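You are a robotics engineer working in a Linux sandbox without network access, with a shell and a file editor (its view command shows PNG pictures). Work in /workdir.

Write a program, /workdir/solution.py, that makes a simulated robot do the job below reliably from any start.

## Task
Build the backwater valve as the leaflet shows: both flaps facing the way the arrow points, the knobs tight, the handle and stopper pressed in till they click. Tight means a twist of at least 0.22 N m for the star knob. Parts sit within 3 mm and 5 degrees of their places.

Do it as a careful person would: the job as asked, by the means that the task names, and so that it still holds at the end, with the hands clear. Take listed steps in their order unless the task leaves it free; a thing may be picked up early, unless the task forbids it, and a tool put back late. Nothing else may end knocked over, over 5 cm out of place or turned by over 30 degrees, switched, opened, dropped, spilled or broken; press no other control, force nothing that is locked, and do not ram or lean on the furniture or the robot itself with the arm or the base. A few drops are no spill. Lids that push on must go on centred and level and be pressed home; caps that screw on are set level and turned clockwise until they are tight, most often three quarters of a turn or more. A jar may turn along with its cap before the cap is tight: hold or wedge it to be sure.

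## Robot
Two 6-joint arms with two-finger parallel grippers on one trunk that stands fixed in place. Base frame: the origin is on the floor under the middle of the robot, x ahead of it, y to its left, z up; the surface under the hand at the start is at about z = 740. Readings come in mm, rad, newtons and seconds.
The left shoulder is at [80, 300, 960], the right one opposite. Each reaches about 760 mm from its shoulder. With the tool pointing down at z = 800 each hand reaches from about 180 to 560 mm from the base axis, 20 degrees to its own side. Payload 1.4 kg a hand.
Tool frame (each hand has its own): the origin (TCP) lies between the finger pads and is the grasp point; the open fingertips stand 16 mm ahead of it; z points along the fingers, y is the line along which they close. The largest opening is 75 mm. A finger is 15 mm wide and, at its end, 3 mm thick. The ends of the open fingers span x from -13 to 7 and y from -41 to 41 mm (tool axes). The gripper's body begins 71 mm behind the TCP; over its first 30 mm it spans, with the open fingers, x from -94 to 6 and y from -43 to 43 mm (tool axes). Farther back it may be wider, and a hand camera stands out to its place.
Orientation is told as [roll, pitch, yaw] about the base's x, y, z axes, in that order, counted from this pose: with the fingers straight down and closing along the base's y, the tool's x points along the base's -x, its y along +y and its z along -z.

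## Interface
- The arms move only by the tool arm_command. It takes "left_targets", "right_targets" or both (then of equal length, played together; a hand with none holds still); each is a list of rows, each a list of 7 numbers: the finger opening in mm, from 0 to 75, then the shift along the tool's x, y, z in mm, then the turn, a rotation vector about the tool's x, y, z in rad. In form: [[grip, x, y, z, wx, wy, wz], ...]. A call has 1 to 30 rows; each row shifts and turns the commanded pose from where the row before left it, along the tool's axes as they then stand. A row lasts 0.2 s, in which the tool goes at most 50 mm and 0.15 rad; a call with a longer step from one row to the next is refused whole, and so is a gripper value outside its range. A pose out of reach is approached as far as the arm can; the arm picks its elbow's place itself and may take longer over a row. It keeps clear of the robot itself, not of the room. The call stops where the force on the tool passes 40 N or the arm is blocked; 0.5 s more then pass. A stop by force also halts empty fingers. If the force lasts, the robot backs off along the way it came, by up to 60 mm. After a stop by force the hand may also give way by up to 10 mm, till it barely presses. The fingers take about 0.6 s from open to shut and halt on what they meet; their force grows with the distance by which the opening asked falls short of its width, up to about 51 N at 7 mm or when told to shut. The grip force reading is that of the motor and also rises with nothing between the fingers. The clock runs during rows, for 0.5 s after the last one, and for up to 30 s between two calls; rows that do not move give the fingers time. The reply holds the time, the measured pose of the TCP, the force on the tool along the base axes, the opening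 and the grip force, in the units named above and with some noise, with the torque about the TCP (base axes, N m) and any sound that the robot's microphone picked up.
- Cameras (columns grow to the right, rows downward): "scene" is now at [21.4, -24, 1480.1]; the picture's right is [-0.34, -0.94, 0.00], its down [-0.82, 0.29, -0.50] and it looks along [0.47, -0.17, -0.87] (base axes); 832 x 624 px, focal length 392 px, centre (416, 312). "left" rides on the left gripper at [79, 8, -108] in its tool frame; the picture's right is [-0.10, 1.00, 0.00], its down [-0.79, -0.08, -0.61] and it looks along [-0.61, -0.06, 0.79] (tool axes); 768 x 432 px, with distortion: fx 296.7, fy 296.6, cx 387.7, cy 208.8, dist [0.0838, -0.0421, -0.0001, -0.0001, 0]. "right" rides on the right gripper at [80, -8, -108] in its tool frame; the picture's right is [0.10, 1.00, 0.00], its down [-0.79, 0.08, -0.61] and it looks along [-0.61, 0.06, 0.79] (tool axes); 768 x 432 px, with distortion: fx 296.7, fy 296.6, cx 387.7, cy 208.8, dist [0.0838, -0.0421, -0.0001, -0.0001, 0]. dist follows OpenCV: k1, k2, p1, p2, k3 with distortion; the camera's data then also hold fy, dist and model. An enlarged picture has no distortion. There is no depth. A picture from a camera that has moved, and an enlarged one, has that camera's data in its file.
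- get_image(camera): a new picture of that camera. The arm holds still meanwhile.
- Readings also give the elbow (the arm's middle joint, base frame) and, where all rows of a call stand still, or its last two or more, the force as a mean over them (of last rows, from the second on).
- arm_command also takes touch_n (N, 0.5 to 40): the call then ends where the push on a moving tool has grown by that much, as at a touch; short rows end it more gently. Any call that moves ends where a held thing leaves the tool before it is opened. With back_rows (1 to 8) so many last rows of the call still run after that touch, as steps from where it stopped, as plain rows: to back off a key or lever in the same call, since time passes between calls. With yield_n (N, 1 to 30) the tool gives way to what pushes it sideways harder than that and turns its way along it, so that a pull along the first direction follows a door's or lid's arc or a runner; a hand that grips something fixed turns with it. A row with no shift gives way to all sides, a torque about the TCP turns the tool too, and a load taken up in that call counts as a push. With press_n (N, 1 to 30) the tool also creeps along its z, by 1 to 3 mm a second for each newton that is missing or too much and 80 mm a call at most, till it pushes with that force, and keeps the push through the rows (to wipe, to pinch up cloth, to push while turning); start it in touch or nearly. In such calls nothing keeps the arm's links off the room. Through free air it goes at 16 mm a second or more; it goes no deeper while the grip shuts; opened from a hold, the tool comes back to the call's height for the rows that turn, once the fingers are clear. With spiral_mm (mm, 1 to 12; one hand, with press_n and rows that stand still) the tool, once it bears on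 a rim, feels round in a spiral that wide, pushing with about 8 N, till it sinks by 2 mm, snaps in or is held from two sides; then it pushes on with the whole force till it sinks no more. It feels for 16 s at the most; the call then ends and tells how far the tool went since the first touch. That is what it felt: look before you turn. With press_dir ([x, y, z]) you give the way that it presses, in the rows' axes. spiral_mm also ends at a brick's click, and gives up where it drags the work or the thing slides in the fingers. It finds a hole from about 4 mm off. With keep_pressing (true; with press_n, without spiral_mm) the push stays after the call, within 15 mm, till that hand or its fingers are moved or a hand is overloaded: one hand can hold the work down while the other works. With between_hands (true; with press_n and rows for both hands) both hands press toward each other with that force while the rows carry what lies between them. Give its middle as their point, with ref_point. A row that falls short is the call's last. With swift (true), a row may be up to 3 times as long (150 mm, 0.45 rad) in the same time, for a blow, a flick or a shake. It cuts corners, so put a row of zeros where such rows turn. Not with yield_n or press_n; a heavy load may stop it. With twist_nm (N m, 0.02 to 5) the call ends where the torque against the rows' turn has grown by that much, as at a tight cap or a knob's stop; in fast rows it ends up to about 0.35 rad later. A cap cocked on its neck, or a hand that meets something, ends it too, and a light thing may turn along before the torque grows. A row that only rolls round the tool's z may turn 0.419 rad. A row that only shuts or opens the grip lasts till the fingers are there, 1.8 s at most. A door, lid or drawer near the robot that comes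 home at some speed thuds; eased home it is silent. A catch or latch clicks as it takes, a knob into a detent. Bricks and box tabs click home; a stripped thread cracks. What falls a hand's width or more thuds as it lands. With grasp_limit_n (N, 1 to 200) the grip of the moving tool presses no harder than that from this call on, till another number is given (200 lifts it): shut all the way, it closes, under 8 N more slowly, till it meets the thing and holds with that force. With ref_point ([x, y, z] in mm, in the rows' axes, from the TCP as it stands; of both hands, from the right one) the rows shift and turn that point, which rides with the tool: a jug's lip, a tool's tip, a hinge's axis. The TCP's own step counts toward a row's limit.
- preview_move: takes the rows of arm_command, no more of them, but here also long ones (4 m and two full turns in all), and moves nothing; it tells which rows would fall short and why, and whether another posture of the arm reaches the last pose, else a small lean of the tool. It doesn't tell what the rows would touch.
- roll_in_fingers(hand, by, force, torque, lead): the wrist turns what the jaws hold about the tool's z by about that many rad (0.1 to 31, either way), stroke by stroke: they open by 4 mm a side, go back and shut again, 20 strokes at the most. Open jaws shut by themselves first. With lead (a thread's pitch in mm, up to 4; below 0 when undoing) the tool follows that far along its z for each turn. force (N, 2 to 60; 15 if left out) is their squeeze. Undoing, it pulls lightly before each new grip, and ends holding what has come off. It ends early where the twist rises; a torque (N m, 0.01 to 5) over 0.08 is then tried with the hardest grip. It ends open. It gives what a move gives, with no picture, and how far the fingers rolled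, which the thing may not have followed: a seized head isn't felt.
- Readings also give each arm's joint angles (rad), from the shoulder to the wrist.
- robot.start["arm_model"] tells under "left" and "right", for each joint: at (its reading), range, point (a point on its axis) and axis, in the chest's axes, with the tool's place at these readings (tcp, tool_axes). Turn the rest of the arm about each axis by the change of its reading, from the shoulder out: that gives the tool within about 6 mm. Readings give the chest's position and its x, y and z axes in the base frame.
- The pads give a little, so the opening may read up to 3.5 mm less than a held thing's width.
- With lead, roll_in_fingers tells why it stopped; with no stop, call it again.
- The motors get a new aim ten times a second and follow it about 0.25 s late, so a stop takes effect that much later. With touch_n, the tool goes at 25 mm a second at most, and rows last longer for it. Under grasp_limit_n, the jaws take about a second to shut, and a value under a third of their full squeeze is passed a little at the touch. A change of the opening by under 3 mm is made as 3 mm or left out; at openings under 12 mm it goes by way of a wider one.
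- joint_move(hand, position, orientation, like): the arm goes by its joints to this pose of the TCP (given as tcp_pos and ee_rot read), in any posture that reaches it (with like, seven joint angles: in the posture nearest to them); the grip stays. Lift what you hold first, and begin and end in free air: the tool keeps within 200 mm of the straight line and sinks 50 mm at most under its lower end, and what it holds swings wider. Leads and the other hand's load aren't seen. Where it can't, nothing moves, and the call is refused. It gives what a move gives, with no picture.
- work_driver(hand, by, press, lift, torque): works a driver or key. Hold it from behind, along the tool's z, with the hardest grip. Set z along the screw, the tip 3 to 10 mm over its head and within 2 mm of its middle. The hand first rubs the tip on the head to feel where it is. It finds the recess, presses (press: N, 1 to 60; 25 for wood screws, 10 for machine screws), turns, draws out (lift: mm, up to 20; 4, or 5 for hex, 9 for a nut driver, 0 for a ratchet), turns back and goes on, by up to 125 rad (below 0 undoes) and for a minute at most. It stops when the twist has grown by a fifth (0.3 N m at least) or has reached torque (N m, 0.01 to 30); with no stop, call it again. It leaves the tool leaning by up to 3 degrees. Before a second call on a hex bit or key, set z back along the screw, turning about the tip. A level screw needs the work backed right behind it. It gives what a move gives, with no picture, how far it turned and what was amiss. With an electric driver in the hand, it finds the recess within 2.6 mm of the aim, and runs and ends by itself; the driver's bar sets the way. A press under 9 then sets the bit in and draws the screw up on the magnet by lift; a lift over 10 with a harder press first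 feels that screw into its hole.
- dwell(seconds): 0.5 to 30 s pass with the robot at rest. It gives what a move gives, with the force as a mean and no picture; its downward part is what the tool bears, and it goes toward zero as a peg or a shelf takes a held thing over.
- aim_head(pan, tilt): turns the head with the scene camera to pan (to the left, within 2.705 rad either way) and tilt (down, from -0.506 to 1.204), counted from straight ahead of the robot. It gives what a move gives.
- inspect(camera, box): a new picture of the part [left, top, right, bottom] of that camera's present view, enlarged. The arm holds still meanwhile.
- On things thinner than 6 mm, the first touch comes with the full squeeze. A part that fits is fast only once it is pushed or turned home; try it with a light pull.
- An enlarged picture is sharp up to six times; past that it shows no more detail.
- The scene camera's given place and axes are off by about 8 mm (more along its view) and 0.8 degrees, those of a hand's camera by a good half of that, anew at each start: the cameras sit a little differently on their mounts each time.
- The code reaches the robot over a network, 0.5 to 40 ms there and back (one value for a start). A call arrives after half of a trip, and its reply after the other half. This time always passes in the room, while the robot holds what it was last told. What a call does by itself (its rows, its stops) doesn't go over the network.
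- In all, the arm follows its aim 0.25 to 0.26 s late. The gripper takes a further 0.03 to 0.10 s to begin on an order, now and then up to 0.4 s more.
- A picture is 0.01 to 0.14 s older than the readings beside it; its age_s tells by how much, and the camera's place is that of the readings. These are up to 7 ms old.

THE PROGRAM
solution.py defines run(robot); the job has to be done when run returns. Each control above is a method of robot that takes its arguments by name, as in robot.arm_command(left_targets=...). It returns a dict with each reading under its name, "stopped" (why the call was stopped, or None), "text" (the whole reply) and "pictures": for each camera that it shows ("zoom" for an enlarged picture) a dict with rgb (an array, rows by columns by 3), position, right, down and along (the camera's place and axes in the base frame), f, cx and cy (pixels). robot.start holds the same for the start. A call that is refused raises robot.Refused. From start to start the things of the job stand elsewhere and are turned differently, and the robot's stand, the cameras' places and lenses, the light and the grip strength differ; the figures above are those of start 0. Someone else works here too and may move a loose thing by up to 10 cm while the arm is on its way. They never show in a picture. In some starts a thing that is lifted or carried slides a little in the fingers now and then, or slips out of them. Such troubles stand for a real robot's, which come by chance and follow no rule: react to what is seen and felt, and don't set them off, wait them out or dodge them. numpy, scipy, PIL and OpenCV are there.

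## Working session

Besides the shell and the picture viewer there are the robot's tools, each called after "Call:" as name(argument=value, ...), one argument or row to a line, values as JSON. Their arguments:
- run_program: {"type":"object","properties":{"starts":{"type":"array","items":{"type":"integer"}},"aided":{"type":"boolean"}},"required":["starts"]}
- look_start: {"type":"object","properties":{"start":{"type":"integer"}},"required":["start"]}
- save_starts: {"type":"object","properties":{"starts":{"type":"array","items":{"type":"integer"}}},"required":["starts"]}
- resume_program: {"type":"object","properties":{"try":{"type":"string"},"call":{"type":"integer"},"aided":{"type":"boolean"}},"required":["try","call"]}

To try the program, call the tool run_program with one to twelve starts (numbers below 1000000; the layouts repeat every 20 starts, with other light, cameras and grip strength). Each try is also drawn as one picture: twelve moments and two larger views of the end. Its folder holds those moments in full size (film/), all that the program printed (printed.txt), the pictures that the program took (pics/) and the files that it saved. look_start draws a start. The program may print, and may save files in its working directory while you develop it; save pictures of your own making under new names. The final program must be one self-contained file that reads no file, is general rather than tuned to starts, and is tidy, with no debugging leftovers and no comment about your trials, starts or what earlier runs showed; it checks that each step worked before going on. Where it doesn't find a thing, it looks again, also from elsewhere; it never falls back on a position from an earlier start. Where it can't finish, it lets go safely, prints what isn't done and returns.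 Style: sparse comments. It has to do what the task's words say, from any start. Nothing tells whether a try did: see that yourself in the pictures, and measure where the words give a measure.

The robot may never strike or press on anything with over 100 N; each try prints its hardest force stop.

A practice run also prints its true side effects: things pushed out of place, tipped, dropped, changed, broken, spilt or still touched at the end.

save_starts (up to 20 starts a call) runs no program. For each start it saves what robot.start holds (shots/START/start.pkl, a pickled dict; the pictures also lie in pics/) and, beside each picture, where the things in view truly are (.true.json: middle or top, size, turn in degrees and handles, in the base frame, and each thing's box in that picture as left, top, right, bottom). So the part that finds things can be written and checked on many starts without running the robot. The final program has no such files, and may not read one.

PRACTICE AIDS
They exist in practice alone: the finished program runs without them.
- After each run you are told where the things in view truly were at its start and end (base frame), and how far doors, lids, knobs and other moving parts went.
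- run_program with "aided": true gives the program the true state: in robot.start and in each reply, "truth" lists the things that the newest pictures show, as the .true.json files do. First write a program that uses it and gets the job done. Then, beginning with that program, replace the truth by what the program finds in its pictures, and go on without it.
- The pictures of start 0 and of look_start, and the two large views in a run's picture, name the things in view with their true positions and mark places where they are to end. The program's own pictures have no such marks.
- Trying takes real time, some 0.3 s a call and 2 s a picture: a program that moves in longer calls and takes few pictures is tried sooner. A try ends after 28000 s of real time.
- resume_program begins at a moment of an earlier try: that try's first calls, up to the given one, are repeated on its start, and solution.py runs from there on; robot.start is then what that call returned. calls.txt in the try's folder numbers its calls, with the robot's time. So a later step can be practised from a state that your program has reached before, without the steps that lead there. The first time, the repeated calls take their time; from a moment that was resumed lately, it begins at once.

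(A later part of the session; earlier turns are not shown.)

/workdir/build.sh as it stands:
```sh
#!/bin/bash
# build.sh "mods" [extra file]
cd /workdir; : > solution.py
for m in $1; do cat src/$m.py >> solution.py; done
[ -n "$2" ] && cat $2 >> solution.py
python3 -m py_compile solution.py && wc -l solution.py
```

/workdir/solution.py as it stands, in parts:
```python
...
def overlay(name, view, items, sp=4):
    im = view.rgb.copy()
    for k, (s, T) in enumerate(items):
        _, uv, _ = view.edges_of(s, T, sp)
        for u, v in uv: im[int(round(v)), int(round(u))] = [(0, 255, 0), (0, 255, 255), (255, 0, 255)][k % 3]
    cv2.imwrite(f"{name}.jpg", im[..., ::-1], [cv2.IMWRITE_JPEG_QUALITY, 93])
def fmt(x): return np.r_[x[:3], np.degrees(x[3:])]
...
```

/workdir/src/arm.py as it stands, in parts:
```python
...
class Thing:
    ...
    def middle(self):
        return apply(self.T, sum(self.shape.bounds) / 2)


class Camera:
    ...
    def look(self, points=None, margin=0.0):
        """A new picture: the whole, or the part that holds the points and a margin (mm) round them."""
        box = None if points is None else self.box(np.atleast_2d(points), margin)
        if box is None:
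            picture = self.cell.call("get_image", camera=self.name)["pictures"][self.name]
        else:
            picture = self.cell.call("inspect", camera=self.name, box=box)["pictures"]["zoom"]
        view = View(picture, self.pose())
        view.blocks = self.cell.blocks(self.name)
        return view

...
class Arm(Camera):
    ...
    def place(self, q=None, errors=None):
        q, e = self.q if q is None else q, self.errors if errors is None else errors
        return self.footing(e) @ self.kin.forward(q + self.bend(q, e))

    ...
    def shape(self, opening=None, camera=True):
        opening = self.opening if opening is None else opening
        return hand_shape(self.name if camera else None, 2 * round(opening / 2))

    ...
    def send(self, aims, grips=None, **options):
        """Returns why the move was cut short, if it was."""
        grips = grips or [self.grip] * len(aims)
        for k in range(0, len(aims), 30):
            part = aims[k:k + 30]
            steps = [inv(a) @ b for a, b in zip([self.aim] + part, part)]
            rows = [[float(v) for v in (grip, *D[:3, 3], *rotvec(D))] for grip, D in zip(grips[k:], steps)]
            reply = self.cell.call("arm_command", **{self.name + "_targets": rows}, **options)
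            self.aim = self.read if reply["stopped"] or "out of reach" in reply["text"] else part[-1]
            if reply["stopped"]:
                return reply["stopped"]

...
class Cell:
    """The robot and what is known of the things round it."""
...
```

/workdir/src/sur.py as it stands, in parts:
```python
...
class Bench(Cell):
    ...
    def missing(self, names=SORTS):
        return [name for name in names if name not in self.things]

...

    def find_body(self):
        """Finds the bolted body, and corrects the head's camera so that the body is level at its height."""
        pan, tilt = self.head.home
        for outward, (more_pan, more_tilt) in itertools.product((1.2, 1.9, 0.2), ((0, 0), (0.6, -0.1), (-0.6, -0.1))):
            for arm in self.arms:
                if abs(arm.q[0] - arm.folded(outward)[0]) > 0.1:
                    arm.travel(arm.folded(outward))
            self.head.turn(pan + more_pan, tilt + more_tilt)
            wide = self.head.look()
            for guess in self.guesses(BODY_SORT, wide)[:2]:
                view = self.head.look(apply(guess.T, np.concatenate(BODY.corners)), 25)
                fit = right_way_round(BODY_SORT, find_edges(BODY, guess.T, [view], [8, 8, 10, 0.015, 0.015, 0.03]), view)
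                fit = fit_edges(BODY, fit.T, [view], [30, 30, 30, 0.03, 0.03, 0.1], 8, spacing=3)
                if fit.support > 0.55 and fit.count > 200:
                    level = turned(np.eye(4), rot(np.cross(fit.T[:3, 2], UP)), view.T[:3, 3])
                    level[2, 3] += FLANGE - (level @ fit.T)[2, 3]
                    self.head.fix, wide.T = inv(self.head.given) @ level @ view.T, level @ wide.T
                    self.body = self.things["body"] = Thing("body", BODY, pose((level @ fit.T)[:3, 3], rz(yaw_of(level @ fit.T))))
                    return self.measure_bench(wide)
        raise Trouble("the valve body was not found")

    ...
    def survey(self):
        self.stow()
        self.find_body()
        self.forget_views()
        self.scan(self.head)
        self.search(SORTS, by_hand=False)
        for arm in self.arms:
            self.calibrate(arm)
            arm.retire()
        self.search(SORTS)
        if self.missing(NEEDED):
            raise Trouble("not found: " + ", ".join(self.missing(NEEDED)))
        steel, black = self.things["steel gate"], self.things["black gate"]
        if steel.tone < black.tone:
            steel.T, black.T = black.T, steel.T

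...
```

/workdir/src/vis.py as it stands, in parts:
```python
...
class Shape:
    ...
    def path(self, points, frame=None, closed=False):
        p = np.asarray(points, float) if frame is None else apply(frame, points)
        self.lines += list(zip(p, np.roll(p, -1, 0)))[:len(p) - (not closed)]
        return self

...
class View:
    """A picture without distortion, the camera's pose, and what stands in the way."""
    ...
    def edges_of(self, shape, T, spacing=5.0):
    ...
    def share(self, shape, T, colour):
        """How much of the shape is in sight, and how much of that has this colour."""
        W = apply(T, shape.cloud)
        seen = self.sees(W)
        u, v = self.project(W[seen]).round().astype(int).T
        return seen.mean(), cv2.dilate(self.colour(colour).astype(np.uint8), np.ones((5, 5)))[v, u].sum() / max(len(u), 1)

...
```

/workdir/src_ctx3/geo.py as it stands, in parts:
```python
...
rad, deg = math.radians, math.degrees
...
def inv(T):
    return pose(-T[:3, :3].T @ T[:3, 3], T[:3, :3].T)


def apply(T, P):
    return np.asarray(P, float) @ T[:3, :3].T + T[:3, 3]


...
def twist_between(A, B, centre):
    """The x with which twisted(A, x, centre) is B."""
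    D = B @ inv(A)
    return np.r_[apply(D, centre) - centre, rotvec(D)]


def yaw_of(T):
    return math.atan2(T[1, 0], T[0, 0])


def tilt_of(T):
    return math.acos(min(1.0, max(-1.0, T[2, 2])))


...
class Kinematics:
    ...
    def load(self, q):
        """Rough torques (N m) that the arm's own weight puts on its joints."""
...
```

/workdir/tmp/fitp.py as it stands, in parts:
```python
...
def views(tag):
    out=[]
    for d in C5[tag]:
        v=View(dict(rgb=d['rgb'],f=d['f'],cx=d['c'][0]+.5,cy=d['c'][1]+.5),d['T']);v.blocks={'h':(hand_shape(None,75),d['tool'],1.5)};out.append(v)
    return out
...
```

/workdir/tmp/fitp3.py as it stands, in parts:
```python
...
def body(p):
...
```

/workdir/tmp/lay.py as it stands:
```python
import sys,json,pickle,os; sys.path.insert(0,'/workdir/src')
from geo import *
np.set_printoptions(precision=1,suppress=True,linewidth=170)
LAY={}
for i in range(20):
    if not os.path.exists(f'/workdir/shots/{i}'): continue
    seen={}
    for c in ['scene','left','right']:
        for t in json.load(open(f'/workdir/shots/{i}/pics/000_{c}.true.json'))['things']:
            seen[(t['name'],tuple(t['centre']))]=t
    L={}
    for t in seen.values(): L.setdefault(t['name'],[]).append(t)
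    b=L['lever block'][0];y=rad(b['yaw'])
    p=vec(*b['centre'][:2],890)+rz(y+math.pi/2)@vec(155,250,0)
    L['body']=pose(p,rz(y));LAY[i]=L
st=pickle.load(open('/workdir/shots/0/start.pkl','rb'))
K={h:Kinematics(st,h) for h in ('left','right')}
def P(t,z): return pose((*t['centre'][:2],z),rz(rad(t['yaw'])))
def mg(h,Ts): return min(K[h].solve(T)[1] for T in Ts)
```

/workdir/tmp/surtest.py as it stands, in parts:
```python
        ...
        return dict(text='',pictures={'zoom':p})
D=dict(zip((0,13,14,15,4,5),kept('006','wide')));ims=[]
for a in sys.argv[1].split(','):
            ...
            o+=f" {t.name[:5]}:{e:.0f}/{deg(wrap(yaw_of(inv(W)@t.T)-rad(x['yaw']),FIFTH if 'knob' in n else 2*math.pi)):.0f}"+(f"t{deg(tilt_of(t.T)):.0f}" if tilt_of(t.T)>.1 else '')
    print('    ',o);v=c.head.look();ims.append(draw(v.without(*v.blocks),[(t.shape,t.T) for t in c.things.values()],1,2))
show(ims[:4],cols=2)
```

```bash
cd /workdir && sed -i 's/\[(t.shape,t.T) for t in c.things.values()\]/[(t.shape,t.T) for t in c.things.values() if t.name in SORTS]/' tmp/surtest.py && python3 - <<'E'
import re
s=open('/workdir/tmp/surtest.py').read()
s=s.replace("D=dict(zip(","""if len(sys.argv)>2:
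    _g=Bench.guesses
    def g(s,sort,view):
        t=time.time();r=_g(s,sort,view);print('  guesses',[n for n in SORTS if SORTS[n] is sort][:1],[(apply(f.T,sum(sort.shape.bounds)/2).round().tolist(),round(f.support,2),f.count) for f in r],'%.1fs'%(time.time()-t));return r
    Bench.guesses=g
    _r=right_way_round
    def right_way_round(sort,fit,view):
        f=_r(sort,fit,view);print('      confirm',round(f.support,2),f.count,np.round(view.share(sort.shape,f.T,sort.colour),2),f.T[:3,3].round(),round(deg(tilt_of(f.T))));return f
D=dict(zip(""")
open('/workdir/tmp/surtest.py','w').write(s)
E
python3 tmp/surtest.py 0w v
```

```text
  guesses [] [([477.0, -347.0, 831.0], 0.81, 378), ([478.0, -315.0, 829.0], 0.58, 382), ([1153.0, -815.0, 824.0], 0.45, 177)] 1.0s
      confirm 0.66 874 [1.  0.9] [ 471. -343.  904.] 1
  guesses ['leaflet'] [([754.0, -716.0, 873.0], 0.67, 150)] 0.3s
      confirm 0.38 535 [1.  0.8] [ 748. -716.  741.] 2
  guesses ['lid'] [([481.0, -677.0, 757.0], 0.78, 194), ([727.0, -888.0, 758.0], 0.38, 176)] 0.4s
      confirm 0.44 1124 [0.9 1. ] [ 483. -679.  738.] 0
      confirm 0.16 1043 [1.  0.4] [ 725. -888.  740.] 1
  guesses ['gasket'] [([304.0, -22.0, 758.0], 0.93, 378), ([574.0, 4.0, 757.0], 0.43, 282)] 0.3s
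      confirm 0.71 1589 [1.  0.9] [304. -22. 757.] 0
  guesses ['steel gate'] [([560.0, -8.0, 815.0], 0.68, 134), ([446.0, -615.0, 751.0], 0.56, 102), ([925.0, -956.0, 815.0], 0.44, 96), ([502.0, 56.0, 815.0], 0.4, 143), ([240.0, -523.0, 815.0], 0.38, 120), ([303.0, -382.0, 815.0], 0.35, 130)] 1.7s
      confirm 0.41 805 [1. 1.] [560.  -8. 747.] 1
      confirm 0.34 608 [0.9 1. ] [ 442. -551.  757.] 94
      confirm 0.16 620 [1. 1.] [ 925. -958.  751.] 0
  guesses ['knob 1'] [([315.0, -225.0, 752.0], 0.92, 30), ([335.0, -493.0, 752.0], 0.9, 28), ([329.0, -399.0, 752.0], 0.87, 28), ([929.0, -868.0, 755.0], 0.59, 17)] 0.4s
      confirm 0.66 186 [1.  0.9] [ 316. -225.  738.] 1
  guesses ['knob 1'] [([335.0, -493.0, 752.0], 0.9, 28), ([329.0, -399.0, 752.0], 0.87, 28), ([929.0, -868.0, 755.0], 0.59, 17)] 0.3s
      confirm 0.58 175 [1.  0.9] [ 337. -493.  738.] 0
  guesses ['knob 1'] [([329.0, -399.0, 752.0], 0.87, 28), ([929.0, -868.0, 755.0], 0.59, 17)] 0.2s
      confirm 0.55 177 [1.  0.9] [ 331. -399.  738.] 0
  guesses ['knob 1'] [([929.0, -868.0, 755.0], 0.59, 17)] 0.1s
      confirm 0.32 99 [1.  0.2] [ 940. -878.  748.] 59
  guesses ['handle'] [([259.0, -474.0, 752.0], 0.79, 56)] 0.2s
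      confirm 0.51 334 [1.  0.6] [ 288. -467.  756.] 98
  guesses ['stopper'] [([336.0, -716.0, 755.0], 0.77, 40)] 0.2s
      confirm 0.36 237 [1.  0.9] [ 335. -717.  740.] 0
  guesses ['block'] [([599.0, -294.0, 757.0], 0.86, 12), ([305.0, -588.0, 757.0], 0.74, 66), ([305.0, -588.0, 757.0], 0.74, 66), ([398.0, -279.0, 757.0], 0.58, 40), ([398.0, -357.0, 757.0], 0.52, 37), ([325.0, 5.0, 757.0], 0.46, 83), ([866.0, -659.0, 757.0], 0.44, 47), ([324.0, -41.0, 757.0], 0.42, 82), ([330.0, -111.0, 757.0], 0.41, 78), ([213.0, 62.0, 757.0], 0.4, 81), ([213.0, 60.0, 757.0], 0.39, 80), ([974.0, -114.0, 757.0], 0.38, 50), ([972.0, -86.0, 757.0], 0.35, 51), ([859.0, 267.0, 757.0], 0.34, 53), ([350.0, -734.0, 757.0], 0.33, 58)] 0.9s
      confirm 0.42 80 [0.1 0.7] [ 595. -291.  740.] 0
      confirm 0.44 392 [1.  0.5] [ 307. -592.  737.] 2
      confirm 0.44 393 [1.  0.5] [ 307. -591.  737.] 2
0w body [-9.8  3.1  0.   0.   0.   0.2] bench [ -2. 105.] [368. 643.] missing ['leaflet', 'lid', 'steel gate', 'black gate', 'knob 4', 'stopper', 'block'] unseen 199 zooms 17 14.8s
      gaske:2/0 knob :2/0 knob :2/-1 knob :1/0 handl:1/1t98
```

```bash
cd /workdir && cat > src/dev.py <<'E'


# ================================================================ DEV ONLY
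import pickle, os, sys, time, traceback
np.set_printoptions(precision=2, suppress=True, linewidth=220)
DEV = dict(calls=0, depth=0, t0=time.time(), cpu=time.process_time(), sim=0, cell=None, truth={}, text='', file=None, pics=0)
def log(*a):
    if DEV['file'] is None: DEV['file'] = open('log.txt', 'a')
    print(f"{DEV['calls']:4d} {DEV['sim']:5.0f}s", '  ' * DEV['depth'] + ' '.join(str(x) for x in a), file=DEV['file'], flush=True)
def fmt(x): return np.r_[x[:3], np.degrees(x[3:])]
def name_of(o): return next((n for n, v in globals().items() if v is o), 'shape')
def local(T):
    c = DEV['cell']
    return T if c is None or c.body is None else inv(c.body.T) @ T
def brief(o):
    if isinstance(o, (Thing, Camera)): return o.name
    if isinstance(o, np.ndarray) and o.shape == (4, 4):
        T = local(o); return f"<{T[0,3]:.1f},{T[1,3]:.1f},{T[2,3]:.1f} y{deg(yaw_of(T)):.0f} t{deg(tilt_of(T)):.0f}>"
    if isinstance(o, np.ndarray): return str(o.round(2)) if o.size < 8 else '[..]'
    if type(o).__name__ == 'Grip': return f"w{o.width:.0f}({np.round(apply(o.T,(0,0,14))).astype(int).tolist()} {deg(math.acos(max(-1, min(1, -o.T[2,2])))):.0f})".replace(', ', ',')
    if type(o).__name__ == 'Sort': return name_of(o.shape)
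    if isinstance(o, Fit): return f"fit{o.support:.2f}/{o.count}"
    if isinstance(o, (float, np.floating)): return f'{o:.2f}'
    if isinstance(o, (list, tuple)): return '(' + ' '.join(map(brief, o[:8])) + ')'
    if isinstance(o, (str, int, bool, np.bool_, np.integer)) or o is None: return str(o)[:90]
    return '.'
def overlay(name, view, items, sp=4):
    im = view.rgb.copy()
    for k, (s, T) in enumerate(items):
        if s.lines:
            for u, v in view.edges_of(s, T, sp)[1]: im[int(round(v)), int(round(u))] = [(0, 255, 0), (0, 255, 255), (255, 0, 255)][k % 3]
    cv2.imwrite(f"{name}.jpg", im[..., ::-1], [cv2.IMWRITE_JPEG_QUALITY, 90])
class Pk(pickle.Pickler):
    def persistent_id(s, o):
        if o is s.robot: return 'robot'
        if isinstance(o, (Shape, type)) or type(o).__name__ == 'Sort':
            for n, v in globals().items():
                if v is o: return n
class Un(pickle.Unpickler):
    def persistent_load(s, n): return s.robot if n == 'robot' else globals()[n]
def dump(path, o):
    with open(path, 'wb') as f:
        p = Pk(f); p.robot = DEV['cell'].robot; p.dump(o)
def checkpoint(tag):
    dump(f"state_{DEV['calls']}.pkl", DEV['cell']); log(f"=== CHECKPOINT {tag} real {time.time() - DEV['t0']:.0f}s cpu {time.process_time() - DEV['cpu']:.0f}s pics {DEV['pics']}")
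def restore(robot, path):
    u = Un(open(path, 'rb')); u.robot = robot; DEV['cell'] = u.load(); DEV['calls'] = int(path.split('_')[-1][:-4])
    return DEV['cell']
def noted(path):
    u = Un(open(path, 'rb')); u.robot = None; d = u.load(); v = d['view']; rgb = cv2.imdecode(v.rgb, 1)
    d['view'] = View(dict(rgb=rgb, f=v.f, cx=v.c[0] + .5, cy=v.c[1] + .5), v.T); d['view'].blocks = v.blocks; d['view'].free = d['view'].free & (rgb.max(2) > 0)
    return d
def note(tag, view, shape, fit, **kw):
    overlay(f"o{DEV['calls']:04d}_{tag}", view, [(shape, fit.T)])
    v = copy.copy(view); v.tone = v.free = None; v.maps = {}; v.rgb = cv2.imencode('.png', view.rgb)[1]
    dump(f"n{DEV['calls']:04d}_{tag}.pkl", dict(view=v, shape=shape, fit=fit, **kw))
def traced(cls, name, after=None, quiet=False):
    if cls is None or not hasattr(cls, name): return
    inner = getattr(cls, name)
    def outer(self, *a, **kw):
        head = f"{getattr(self, 'name', '')[:1].upper()} {name} {' '.join(map(brief, a))} {' '.join(k + '=' + brief(v) for k, v in kw.items())}".strip()
        if not quiet: log(head)
        DEV['depth'] += 1; t = time.process_time()
        try: r = inner(self, *a, **kw)
        except Trouble as e:
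            log('TROUBLE in', name, ':', e); raise
        finally: DEV['depth'] -= 1
        t = time.process_time() - t
        if quiet or r is not None or after: log(head if quiet else '`' + name, '->', brief(r), after(self, r, *a) if after else '', f'cpu {t:.1f}' if t > 1.5 else '')
        return r
    setattr(cls, name, outer)
def status(arm, *_):
    return f"| at {apply(local(arm.place()), (0, 0, 0)).round(1)} lag {(arm.read[:3, 3] - arm.aim[:3, 3]).round(1)} open {arm.opening} F {arm.force.round(0)} Tq {arm.torque}"
_call = Cell.call
def dev_call(self, tool, **kw):
    DEV['calls'] += 1; DEV['cell'] = self; DEV['pics'] += tool in ('inspect', 'get_image')
    robot = self.robot
    class Spy:
        Refused = robot.Refused
        def __getattr__(s, n):
            def f(**k):
                r = getattr(robot, n)(**k); DEV['sim'] = r.get('time_s', DEV['sim']); DEV['text'] = r['text']
                t = r.get('truth') or []
                if t: DEV['truth'] = t.get('things', []) if isinstance(t, dict) else t
                if r.get('stopped'): log('   STOPPED', r['stopped'][:200])
                for line in r['text'].split('\n'):
                    if any(w in line.lower() for w in ('heard', 'out of reach', 'fell short', 'left the')): log('   TEXT', line[:200])
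                return r
            return f
    self.robot = Spy()
    try: return _call(self, tool, **kw)
    finally: self.robot = robot
Cell.call = dev_call
_find_edges = find_edges
def find_edges(shape, T, views, loose, centre=None, *a, **kw):
    fit = _find_edges(shape, T, views, loose, centre, *a, **kw)
    if DEV['cell'] is not None:
        tag = sys._getframe(1).f_code.co_name
        log(f"~ {tag} {name_of(shape)} sup {fit.support:.2f} n {fit.count} moved", fmt(twist_between(T, fit.T, fit.centre)).round(1))
        note(tag + '_' + name_of(shape), views[0], shape, fit, prior=T, loose=loose)
    return fit
_round = right_way_round
def right_way_round(sort, fit, view):
    f = _round(sort, fit, view)
    log(f"~ way {name_of(sort.shape)} sup {f.support:.2f} n {f.count} share", np.round(view.share(sort.shape, f.T, sort.colour), 2), brief(f.T))
    note('way_' + name_of(sort.shape), view, sort.shape, f)
    return f
def true_check(c):
    for t in c.things.values():
        if t.name in SORTS: log('  thing', t.name, brief(t.T), t.middle().round(1), f'yaw {deg(yaw_of(t.T)):.1f}', getattr(t, 'tone', ''))
    log('  body', c.body.T[:3, 3].round(1), f'{deg(yaw_of(c.body.T)):.2f}')
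for n in ('travel', 'glide', 'settle', 'fingers'): traced(Arm, n, status, True)
for n in ('guesses',): traced(Bench, n, None, True)
for n in ('confirm', 'scan', 'uncover', 'peer', 'search', 'stow', 'find_body', 'review'): traced(Bench, n)
traced(Bench, 'calibrate', lambda c, r, arm: f"errors {np.degrees(arm.errors[:6]).round(1)} {arm.errors[18:21].round(1)} n {len(arm.sightings)}")
traced(Bench, 'survey', lambda c, r: (true_check(c), checkpoint('survey')) and '')
E
cat > tmp/e10.py <<'E'
def run(robot):
    c = Bench(robot); DEV['cell'] = c
    try: c.survey()
    except Exception: log(traceback.format_exc()); print(traceback.format_exc()[-500:]); true_check(c)
    print('missing', c.missing(), 'calls', DEV['calls'], 'pics', DEV['pics'], 'real', round(time.time() - DEV['t0']))
E
./build.sh "geo vis parts hand arm sur dev" tmp/e10.py
```

```text
1520 solution.py
```

Call:
run_program(
  starts=[0,13,15,4],
  aided=true,
)

```text
start 0: the program ran to its end; ended at 129 s after 70 calls; force stops 0; side effects: none; picture: runs/016_start0/film.png
truly, at the start (base frame, mm): steel flap gate middle [507.0, 26.0, 815.0], turned 149.0 degrees; black flap gate middle [567.0, -10.0, 815.0], turned 149.0 degrees; lid gasket middle [316.0, -26.0, 757.0], turned -89.0 degrees; backwater valve lid middle [491.0, -680.0, 758.0], turned -89.0 degrees; star knob middle [324.0, -227.0, 753.0], turned 170.0 degrees; star knob middle [346.0, -496.0, 753.0], turned -99.0 degrees; star knob middle [633.0, -273.0, 753.0], turned 78.0 degrees; star knob middle [340.0, -401.0, 753.0], turned -122.0 degrees; locking handle middle [270.0, -476.0, 752.0], turned -80.0 degrees; gasket rest middle [316.0, -26.0, 748.0], turned -89.0 degrees; lever block middle [315.0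, -590.0, 757.0], turned -90.0 degrees; gate rack middle [541.0, 6.0, 762.0], turned -31.0 degrees
truly, at the end (base frame, mm): steel flap gate middle [507.0, 26.0, 815.0], turned 149.0 degrees; black flap gate middle [567.0, -10.0, 815.0], turned 149.0 degrees; lid gasket middle [316.0, -26.0, 757.0], turned -89.0 degrees; backwater valve lid middle [491.0, -680.0, 758.0], turned -89.0 degrees; star knob middle [324.0, -227.0, 753.0], turned 170.0 degrees; star knob middle [346.0, -496.0, 753.0], turned -99.0 degrees; star knob middle [633.0, -273.0, 753.0], turned 78.0 degrees; star knob middle [340.0, -401.0, 753.0], turned -122.0 degrees; locking handle middle [270.0, -476.0, 752.0], turned -80.0 degrees; test stopper middle [345.0, -720.0, 756.0], turned -109.0 degrees; lever block middle [315.0, -590.0, 757.0], turned -90.0 degrees
missing [] calls 70 pics 37 real 118

start 13: the program ran to its end; ended at 103 s after 62 calls; force stops 0; side effects: none; picture: runs/016_start13/film.png
truly, at the start (base frame, mm): steel flap gate middle [223.0, 718.0, 815.0], turned -123.0 degrees; black flap gate middle [261.0, 777.0, 815.0], turned -123.0 degrees; lid gasket middle [61.0, 534.0, 757.0], turned -39.0 degrees; backwater valve lid middle [593.0, 235.0, 758.0], turned -46.0 degrees; star knob middle [319.0, 292.0, 753.0], turned 9.0 degrees; star knob middle [351.0, 638.0, 753.0], turned -161.0 degrees; star knob middle [334.0, 152.0, 753.0], turned -44.0 degrees; locking handle middle [675.0, 64.0, 752.0], turned 42.0 degrees; test stopper middle [474.0, 64.0, 756.0], turned -63.0 degrees; lever block middle [428.0, 159.0, 757.0], turned -45.0 degrees; backwater valve leaflet middle [760.0, 456.0, 873.0], turned -62.0 degrees
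truly, at the end (base frame, mm): steel flap gate middle [223.0, 718.0, 815.0], turned -123.0 degrees; black flap gate middle [261.0, 777.0, 815.0], turned -123.0 degrees; lid gasket middle [61.0, 534.0, 757.0], turned -39.0 degrees; backwater valve lid middle [593.0, 235.0, 758.0], turned -46.0 degrees; star knob middle [228.0, 392.0, 753.0], turned -59.0 degrees; star knob middle [319.0, 292.0, 753.0], turned 9.0 degrees; star knob middle [351.0, 638.0, 753.0], turned -161.0 degrees; star knob middle [334.0, 152.0, 753.0], turned -44.0 degrees; locking handle middle [675.0, 64.0, 752.0], turned 42.0 degrees; test stopper middle [474.0, 64.0, 756.0], turned -63.0 degrees; lever block middle [428.0, 159.0, 757.0], turned -45.0 degrees; gate rack middle [245.0, 751.0, 762.0], turned 57.0 degrees
lution.py", line 1463, in outer
    try: r = inner(self, *a, **kw)
             ~~~~~^^^^^^^^^^^^^^^^
  File "solution.py", line 1338, in survey
    self.calibrate(arm)
    ~~~~~~~~~~~~~~^^^^^
  File "solution.py", line 1463, in outer
    try: r = inner(self, *a, **kw)
             ~~~~~^^^^^^^^^^^^^^^^
  File "solution.py", line 1399, in calibrate
    raise Trouble(f"the {arm.name} hand's camera does not make out the body")
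<run_path>.Trouble: the right hand's camera does not make out the body

missing ['knob 4', 'handle'] calls 62 pics 39 real 108

start 15: the program ran to its end; ended at 63 s after 44 calls; force stops 0; side effects: none; picture: runs/016_start15/film.png
truly, at the start (base frame, mm): steel flap gate middle [653.0, -296.0, 815.0], turned 144.0 degrees; black flap gate middle [709.0, -337.0, 815.0], turned 144.0 degrees; lid gasket middle [506.0, -167.0, 757.0], turned -166.0 degrees; backwater valve lid middle [133.0, -705.0, 758.0], turned -140.0 degrees; star knob middle [291.0, -312.0, 753.0], turned 1.0 degrees; star knob middle [233.0, -264.0, 753.0], turned 58.0 degrees; star knob middle [203.0, -335.0, 753.0], turned 76.0 degrees; locking handle middle [352.0, -625.0, 752.0], turned 61.0 degrees; test stopper middle [-28.0, -609.0, 756.0], turned -125.0 degrees; lever block middle [88.0, -499.0, 757.0], turned -135.0 degrees; backwater valve leaflet middle [381.0, -843.0, 873.0], turned -143.0 degrees
truly, at the end (base frame, mm): steel flap gate middle [653.0, -296.0, 815.0], turned 144.0 degrees; black flap gate middle [709.0, -337.0, 815.0], turned 144.0 degrees; lid gasket middle [506.0, -167.0, 757.0], turned -166.0 degrees; backwater valve lid middle [133.0, -705.0, 758.0], turned -140.0 degrees; star knob middle [291.0, -312.0, 753.0], turned 1.0 degrees; star knob middle [233.0, -264.0, 753.0], turned 58.0 degrees; star knob middle [203.0, -335.0, 753.0], turned 76.0 degrees; locking handle middle [352.0, -625.0, 752.0], turned 61.0 degrees; test stopper middle [-28.0, -609.0, 756.0], turned -125.0 degrees; gasket rest middle [506.0, -167.0, 748.0], turned -166.0 degrees
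olution.py", line 1463, in outer
    try: r = inner(self, *a, **kw)
             ~~~~~^^^^^^^^^^^^^^^^
  File "solution.py", line 1338, in survey
    self.calibrate(arm)
    ~~~~~~~~~~~~~~^^^^^
  File "solution.py", line 1463, in outer
    try: r = inner(self, *a, **kw)
             ~~~~~^^^^^^^^^^^^^^^^
  File "solution.py", line 1399, in calibrate
    raise Trouble(f"the {arm.name} hand's camera does not make out the body")
<run_path>.Trouble: the left hand's camera does not make out the body

missing ['knob 4', 'handle', 'block'] calls 44 pics 31 real 78

start 4: the program ran to its end; ended at 141 s after 81 calls; force stops 0; side effects: none; picture: runs/016_start4/film.png
truly, at the start (base frame, mm): steel flap gate middle [273.0, 640.0, 815.0], turned -157.0 degrees; black flap gate middle [338.0, 668.0, 815.0], turned -157.0 degrees; lid gasket middle [155.0, 467.0, 757.0], turned -27.0 degrees; backwater valve lid middle [672.0, 136.0, 758.0], turned 129.0 degrees; star knob middle [441.0, 176.0, 753.0], turned 56.0 degrees; star knob middle [344.0, 135.0, 753.0], turned -94.0 degrees; star knob middle [264.0, 307.0, 753.0], turned 86.0 degrees; locking handle middle [459.0, 26.0, 752.0], turned -146.0 degrees; test stopper middle [621.0, -30.0, 756.0], turned 175.0 degrees; lever block middle [499.0, 88.0, 757.0], turned -45.0 degrees; backwater valve leaflet middle [845.0, 381.0, 873.0], turned -56.0 degrees; gasket rest middle [155.0, 467.0, 748.0], turned -27.0 degrees
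truly, at the end (base frame, mm): steel flap gate middle [273.0, 640.0, 815.0], turned -157.0 degrees; black flap gate middle [338.0, 668.0, 815.0], turned -157.0 degrees; lid gasket middle [155.0, 467.0, 757.0], turned -27.0 degrees; backwater valve lid middle [672.0, 136.0, 758.0], turned 129.0 degrees; star knob middle [530.0, 551.0, 753.0], turned 12.0 degrees; star knob middle [441.0, 176.0, 753.0], turned 56.0 degrees; star knob middle [344.0, 135.0, 753.0], turned -94.0 degrees; star knob middle [264.0, 307.0, 753.0], turned 86.0 degrees; locking handle middle [459.0, 26.0, 752.0], turned -146.0 degrees; test stopper middle [621.0, -30.0, 756.0], turned 175.0 degrees; gasket rest middle [155.0, 467.0, 748.0], turned -27.0 degrees; gate rack middle [310.0, 656.0, 762.0], turned 23.0 degrees
missing [] calls 81 pics 48 real 138
```

```bash
cd /workdir && cut -c1-200 runs/016_start13/log.txt | grep -v "^.*` " | head -150
```

```text
bash: unexpected EOF while looking for matching ``'
```

```bash
cd /workdir && cut -c1-170 runs/016_start13/log.txt | head -150
```

```text
   0     0s survey
   0     0s   stow
   1     2s     L glide <498.7,300.7,1015.3 y180 t163> 120 -> None | at [ 497.5  299.6 1014.1] lag [-1.2 -1.1 -1.2] open 75.0 F [ 1. -0.  0.] Tq [ 0.04  0.01 -0.03] 
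   2     4s     L travel [-0.  -0.3  1.7  1.2  0.   0. ] -> None | at [ 318.9  300.  1083.4] lag [-0.5  0.7 -1. ] open 75.0 F [-1.  0.  1.] Tq [-0.01  0.03  0.  ] 
   3     8s     L travel [ 1.2 -0.3  1.7  1.2  0.   0. ] -> None | at [ 155.8  542.9 1085.7] lag [1.8 1.1 1.3] open 75.0 F [0. 0. 0.] Tq [0.04 0.   0.01] 
   4    10s     R glide <399.3,-301.4,1014.4 y-180 t163> 120 -> None | at [ 400.4 -301.1 1013.6] lag [ 1.1  0.3 -0.8] open 75.0 F [ 0.  0. -0.] Tq [-0.01  0.02  0.03] 
   5    11s     R travel [ 0.  -0.3  1.7  1.2  0.   0. ] -> None | at [ 320.1 -300.5 1084.7] lag [ 0.7 -0.8  0.3] open 75.0 F [1. 0. 1.] Tq [-0.02 -0.03  0.  ] 
   6    15s     R travel [-1.2 -0.3  1.7  1.2  0.   0. ] -> None | at [ 154.8 -542.9 1083.5] lag [ 0.8 -1.1 -0.9] open 75.0 F [-1. -0. -1.] Tq [0.01 0.   0.  ] 
   6    15s   find_body
   7    15s     guesses BODY . -> (fit0.83/305 fit0.47/185 fit0.38/287 fit0.32/263)  
   8    15s     ~ find_body BODY sup 0.91 n 971 moved [ 0.7  0.6 -1.5  0.3 -0.3 -0.1]
   8    15s     ~ way BODY sup 0.91 n 971 share [0.96 0.89] <369.3,457.4,885.0 y-44 t1>
   8    15s   scan scene
   9    15s     review . ()
   9    15s     guesses LEAFLET . -> (fit0.63/148)  
   9    15s     confirm leaflet LEAFLET scene fit0.63/148
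  10    15s       ~ way LEAFLET sup 0.58 n 634 share [1.   0.77] <277.6,293.5,-151.6 y-17 t1>
  10    15s     `confirm -> leaflet  
  10    15s     guesses LID . -> (fit0.69/220)  
  10    15s     confirm lid LID scene fit0.69/220
  11    15s       ~ way LID sup 0.80 n 1315 share [1.   0.99] <313.3,15.1,-150.0 y-2 t0>
  11    15s     `confirm -> lid  
  11    15s     guesses GASKET . -> ()  
  11    15s     guesses GATE . -> (fit0.49/88 fit0.40/116 fit0.39/40 fit0.31/112 fit0.31/116)  
  11    15s     confirm steel gate GATE scene fit0.49/88
  12    15s       ~ way GATE sup 0.36 n 457 share [1. 1.] <-119.7,535.9,-146.0 y32 t88>
  12    15s     confirm steel gate GATE scene fit0.40/116
  13    15s       ~ way GATE sup 0.22 n 688 share [1.   0.52] <-20.8,-152.2,-139.8 y94 t0>
  13    15s     confirm steel gate GATE scene fit0.39/40
  14    15s       ~ way GATE sup 0.21 n 277 share [0.42 1.  ] <-100.1,-278.8,-140.0 y178 t0>
  14    15s     guesses KNOB . -> (fit0.89/26 fit0.88/26 fit0.87/25 fit0.47/25 fit0.41/18)  
  14    15s     confirm knob 1 KNOB scene fit0.89/26
  15    15s       ~ way KNOB sup 0.83 n 149 share [1. 1.] <-57.5,-131.5,-150.1 y-14 t1>
  15    15s     `confirm -> knob 1  
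  15    15s     guesses KNOB . -> (fit0.88/26 fit0.87/25 fit0.41/18 fit0.41/21)  
  15    15s     confirm knob 2 KNOB scene fit0.88/26
  16    15s       ~ way KNOB sup 0.81 n 149 share [1. 1.] <78.4,-139.2,-149.7 y-18 t1>
  16    15s     `confirm -> knob 2  
  16    15s     guesses KNOB . -> (fit0.87/25 fit0.41/18 fit0.41/21)  
  16    15s     confirm knob 3 KNOB scene fit0.87/25
  17    15s       ~ way KNOB sup 0.82 n 152 share [1. 1.] <187.8,-226.6,-149.4 y-71 t1>
  17    15s     `confirm -> knob 3  
  17    15s     guesses KNOB . -> (fit0.41/18 fit0.41/21)  
  17    15s     confirm knob 4 KNOB scene fit0.41/18
  18    15s       ~ way KNOB sup 0.23 n 85 share [0.83 1.  ] <-515.4,26.1,-133.1 y33 t90>
  18    15s     confirm knob 4 KNOB scene fit0.41/21
  19    15s       ~ way KNOB sup 0.20 n 161 share [1.   0.17] <-39.7,-159.5,-142.5 y47 t59>
  19    15s     guesses HANDLE . -> (fit0.70/36)  
  19    15s     confirm handle HANDLE scene fit0.70/36
  20    15s       ~ way HANDLE sup 0.49 n 213 share [1.   0.62] <486.9,-73.2,-152.1 y-93 t0>
  20    15s     guesses STOPPER . -> (fit0.64/38)  
  20    15s     confirm stopper STOPPER scene fit0.64/38
  21    15s       ~ way STOPPER sup 0.77 n 248 share [1. 1.] <351.3,-189.1,-150.1 y-46 t1>
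  21    15s     `confirm -> stopper  
  21    15s     guesses BLOCK . -> (fit0.74/63 fit0.70/20 fit0.49/51 fit0.49/27 fit0.48/53 fit0.47/55 fit0.44/19 fit0.44/47)  
  21    15s     confirm block BLOCK scene fit0.74/63
  22    15s       ~ way BLOCK sup 0.83 n 374 share [1.   0.42] <250.9,-153.9,-152.1 y-0 t0>
  22    15s     `confirm -> block  
  22    15s   search . by_hand=False
  22    15s     uncover
  23    33s       L travel [-0.1  0.4  1.   1.2  0.   0. ] 50 -> None | at [230.4 -40.2 185.6] lag [1.8 3.9 0.3] open 75.0 F [1. 0. 0.] Tq [-0.03  0.    0.01] 
  23    33s       scan scene
  24    33s         review . ()
  24    33s         guesses GASKET . -> (fit0.70/156 fit0.53/144 fit0.43/143)  
  24    33s         confirm gasket GASKET scene fit0.70/156
  25    33s           ~ way GASKET sup 0.66 n 942 share [0.61 1.  ] <-280.5,-145.3,-143.8 y5 t2>
  25    33s         `confirm -> gasket  
  25    33s         guesses GATE . -> (fit0.62/110 fit0.51/90 fit0.36/134 fit0.30/122)  
  25    33s         confirm steel gate GATE scene fit0.62/110
  26    33s           ~ way GATE sup 0.70 n 751 share [0.99 0.77] <-290.5,100.1,-140.0 y-77 t2>
  26    33s         `confirm -> steel gate  
  26    33s         guesses GATE . -> (fit0.75/73 fit0.73/76 fit0.36/134 fit0.30/122)  
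  26    33s         confirm black gate GATE scene fit0.75/73
  27    33s           ~ way GATE sup 0.76 n 494 share [0.55 0.99] <-309.0,173.9,-145.5 y-77 t2>
  27    33s         `confirm -> black gate  
  27    33s         guesses KNOB . -> (fit0.57/24 fit0.45/17 fit0.31/21)  
  27    33s         confirm knob 4 KNOB scene fit0.57/24
  28    33s           ~ way KNOB sup 0.37 n 184 share [1.   0.35] <-239.4,-186.2,-142.5 y-45 t59>
  28    33s         confirm knob 4 KNOB scene fit0.45/17
  29    33s           ~ way KNOB sup 0.30 n 108 share [1. 1.] <-129.2,453.0,-133.2 y102 t90>
  29    33s         confirm knob 4 KNOB scene fit0.31/21
  30    33s           ~ way KNOB sup 0.17 n 116 share [0.75 0.77] <-33.4,-220.7,-142.3 y-34 t59>
  30    33s         guesses HANDLE . -> (fit0.72/35)  
  30    33s         confirm handle HANDLE scene fit0.72/35
  31    33s           ~ way HANDLE sup 0.49 n 212 share [1.   0.62] <487.3,-72.3,-152.2 y-93 t0>
  31    33s     `uncover -> True  cpu 7.7
  31    33s     uncover
  33    48s       L travel [1.9 0.4 1.  1.2 0.  0. ] 50 -> None | at [-502.5 -122.2  185.6] lag [ 1.4 -2.   0.3] open 75.0 F [-1.  1.  1.] Tq [-0.02  0.02 -0.02] 
  33    48s       scan scene
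  34    48s         review . ()
  34    48s         guesses KNOB . -> (fit0.44/19)  
  34    48s         confirm knob 4 KNOB scene fit0.44/19
  35    48s           ~ way KNOB sup 0.27 n 115 share [1.   0.33] <-635.7,382.1,-132.9 y-124 t90>
  35    48s         guesses HANDLE . -> (fit0.71/36)  
  35    48s         confirm handle HANDLE scene fit0.71/36
  36    48s           ~ way HANDLE sup 0.48 n 213 share [1.   0.62] <486.7,-73.3,-151.9 y-93 t0>
  36    48s     `uncover -> True  cpu 1.6
  36    48s     uncover
  36    48s     `uncover -> False  
  37    53s     L travel [ 1.2 -0.3  1.7  1.2  0.   0. ] -> None | at [-215.7  -79.   194.8] lag [0.2 2.8 0.4] open 75.0 F [0. 1. 1.] Tq [-0.02  0.02 -0.02] 
  37    53s   calibrate left
  38    55s     L travel [ 0.73 -0.16  1.86  1.18  0.01 -0.1 ] 50 -> None | at [-87.3 -72.5 115.5] lag [-0.5 -2.5 -0.9] open 75.0 F [0. 1. 2.] Tq [ 0.01 -0.03 -0.02] 
  39    55s     ~ sight_fingers shape sup 0.89 n 299 moved [-0.7 -2.7  6.8  0.3  0.  -0.2]
  40    55s     ~ sight_body BODY sup 0.89 n 559 moved [-2.7  1.3  2.5  1.8  0.4  2. ]
  41    58s     L travel [-0.03 -0.72  2.38  0.87 -0.52 -0.92] 50 -> None | at [   8.5 -141.9   93.8] lag [ 0.3 -0.8  0.2] open 75.0 F [ 1. -0.  0.] Tq [ 0.01 -0.01 -0.02
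  42    58s     ~ sight_body BODY sup 0.92 n 541 moved [-3.5 -3.4 -0.1 -1.3 -0.3 -1.5]
  43    60s     L travel [-0.21  0.16  1.63  1.26 -0.57 -1.39] 50 -> None | at [130.6 -94.3  96. ] lag [-0.   2.7  0.2] open 75.0 F [ 0.  1. -1.] Tq [ 0.    0.01 -0.02] 
  44    60s     ~ sight_body BODY sup 0.89 n 753 moved [-1.   0.5 -1.3 -0.1 -0.1 -0.2]
  45    65s     L travel [ 1.24 -0.4   2.39  0.68  0.81 -1.1 ] 50 -> None | at [-66.  -58.6 119. ] lag [-0.9 -2.3  1.3] open 75.0 F [ 0. -1. -1.] Tq [-0.01 -0.01 -0.03] 
  46    65s     ~ sight_body BODY sup 0.87 n 421 moved [-0.4  0.4  0.8  0.6  0.4  0.4]
  48    76s     L travel [-0.25 -0.43  2.12  1.08 -0.67  0.94] 50 -> None | at [ -0.1 -99.1 155.1] lag [0.9 0.7 0.3] open 75.0 F [-0.  2. -0.] Tq [-0.03 -0.04 -0.02] 
  49    76s     ~ sight_body BODY sup 0.81 n 528 moved [ 0.8 -1.3 -0.9 -0.3  0.4  0.1]
  50    78s     L travel [ 0.17 -1.08  2.42  1.18 -0.33  1.47] 50 -> None | at [-105.1 -149.8  126.9] lag [0.1 0.8 2.4] open 75.0 F [-0. -1.  1.] Tq [-0.04 -0.06  0.03] 
  51    78s     ~ sight_body BODY sup 0.90 n 517 moved [ 0.6 -1.  -0.8  0.1  1.   0.1]
  52    81s     L travel [ 0.99 -0.24  2.08  0.74  0.67  1.53] 50 -> None | at [-103.1   20.7  118.8] lag [ 0.1 -1.1 -1.9] open 75.0 F [ 1. -2. -0.] Tq [0.02 0.03 0.03] 
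  53    81s     ~ sight_body BODY sup 0.91 n 501 moved [ 1.5 -2.1  1.6  0.3  0.1 -0.2]
  54    84s     L travel [ 0.08  0.41  1.16  1.41 -0.36  1.23] 50 -> None | at [ 69.8  45.8 154.6] lag [0.7 1.  0.1] open 75.0 F [1. 0. 1.] Tq [0. 0. 0.] 
  55    84s     ~ sight_body BODY sup 0.88 n 364 moved [ 0.7 -1.  -0.5  0.   0.3  0. ]
  55    84s   `calibrate -> None errors [ 0.9 -0.4  0.5  0.4  1.8  2.5] [8.4 1.5 0.5] n 8 cpu 4.0
  56    91s   L travel [ 1.2 -0.3  1.7  1.2  0.   0. ] -> None | at [-209.6  -78.5  191.1] lag [-0.2  0.2  1.4] open 75.0 F [ 1.  1. -0.] Tq [0.   0.03 0.03] 
  56    91s   calibrate right
  58   101s     R travel [ 0.95  1.04  0.38  0.86 -0.41  1.62] 50 -> None | at [ 103.4 -129.8  164.7] lag [ 0.1  1.6 -1.9] open 75.0 F [ 1.  1. -1.] Tq [-0.02 -0.02 -0.01
  59   101s     ~ sight_fingers shape sup 0.87 n 324 moved [ 7.5  3.5 -1.4 -0.1  0.1  0.1]
  60   101s     ~ sight_body BODY sup 0.91 n 404 moved [-7.2 -1.  14.2  2.1 -0.4 -0.7]
  61   103s     R travel [ 0.9   1.1   0.42  0.8  -0.59  1.65] 50 -> None | at [ 123.6 -120.4  115.8] lag [-0.   0.1  2.2] open 75.0 F [-2. -2. -1.] Tq [ 0.04 -0.03  0.  
  62   103s     ~ sight_body BODY sup 0.91 n 461 moved [  4.9  -2.6 -12.2  -1.2   0.3   0.1]
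  62   103s     TROUBLE in calibrate : the right hand's camera does not make out the body
  62   103s   TROUBLE in survey : the right hand's camera does not make out the body
  62   103s Traceback (most recent call last):
  File "solution.py", line 1518, in run
    try: c.survey()
         ~~~~~~~~^^
  File "solution.py", line 1463, in outer
    try: r = inner(self, *a, **kw)
             ~~~~~^^^^^^^^^^^^^^^^
  File "solution.py", line 1338, in survey
    self.calibrate(arm)
    ~~~~~~~~~~~~~~^^^^^
  File "solution.py", line 1463, in outer
    try: r = inner(self, *a, **kw)
             ~~~~~^^^^^^^^^^^^^^^^
  File "solution.py", line 1399, in calibrate
    raise Trouble(f"the {arm.name} hand's camera does not make out the body")
<run_path>.Trouble: the right hand's camera does not make out the body

  62   103s   thing leaflet <277.6,293.5,-151.6 y-17 t1> [768.4 467.1 870.9] yaw -61.8 221.0
  62   103s   thing lid <313.3,15.1,-150.0 y-2 t0> [597.7 241.4 757.6] yaw -46.0 253.0
  62   103s   thing knob 1 <-57.5,-131.5,-150.1 y-14 t1> [231.2 395.4 752.4] yaw -58.5 49.0
  62   103s   thing knob 2 <78.4,-139.2,-149.7 y-18 t1> [322.8 294.6 752.8] yaw -62.5 68.0
  62   103s   thing knob 3 <187.8,-226.6,-149.4 y-71 t1> [338.5 155.5 753.1] yaw -115.3 108.0
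```

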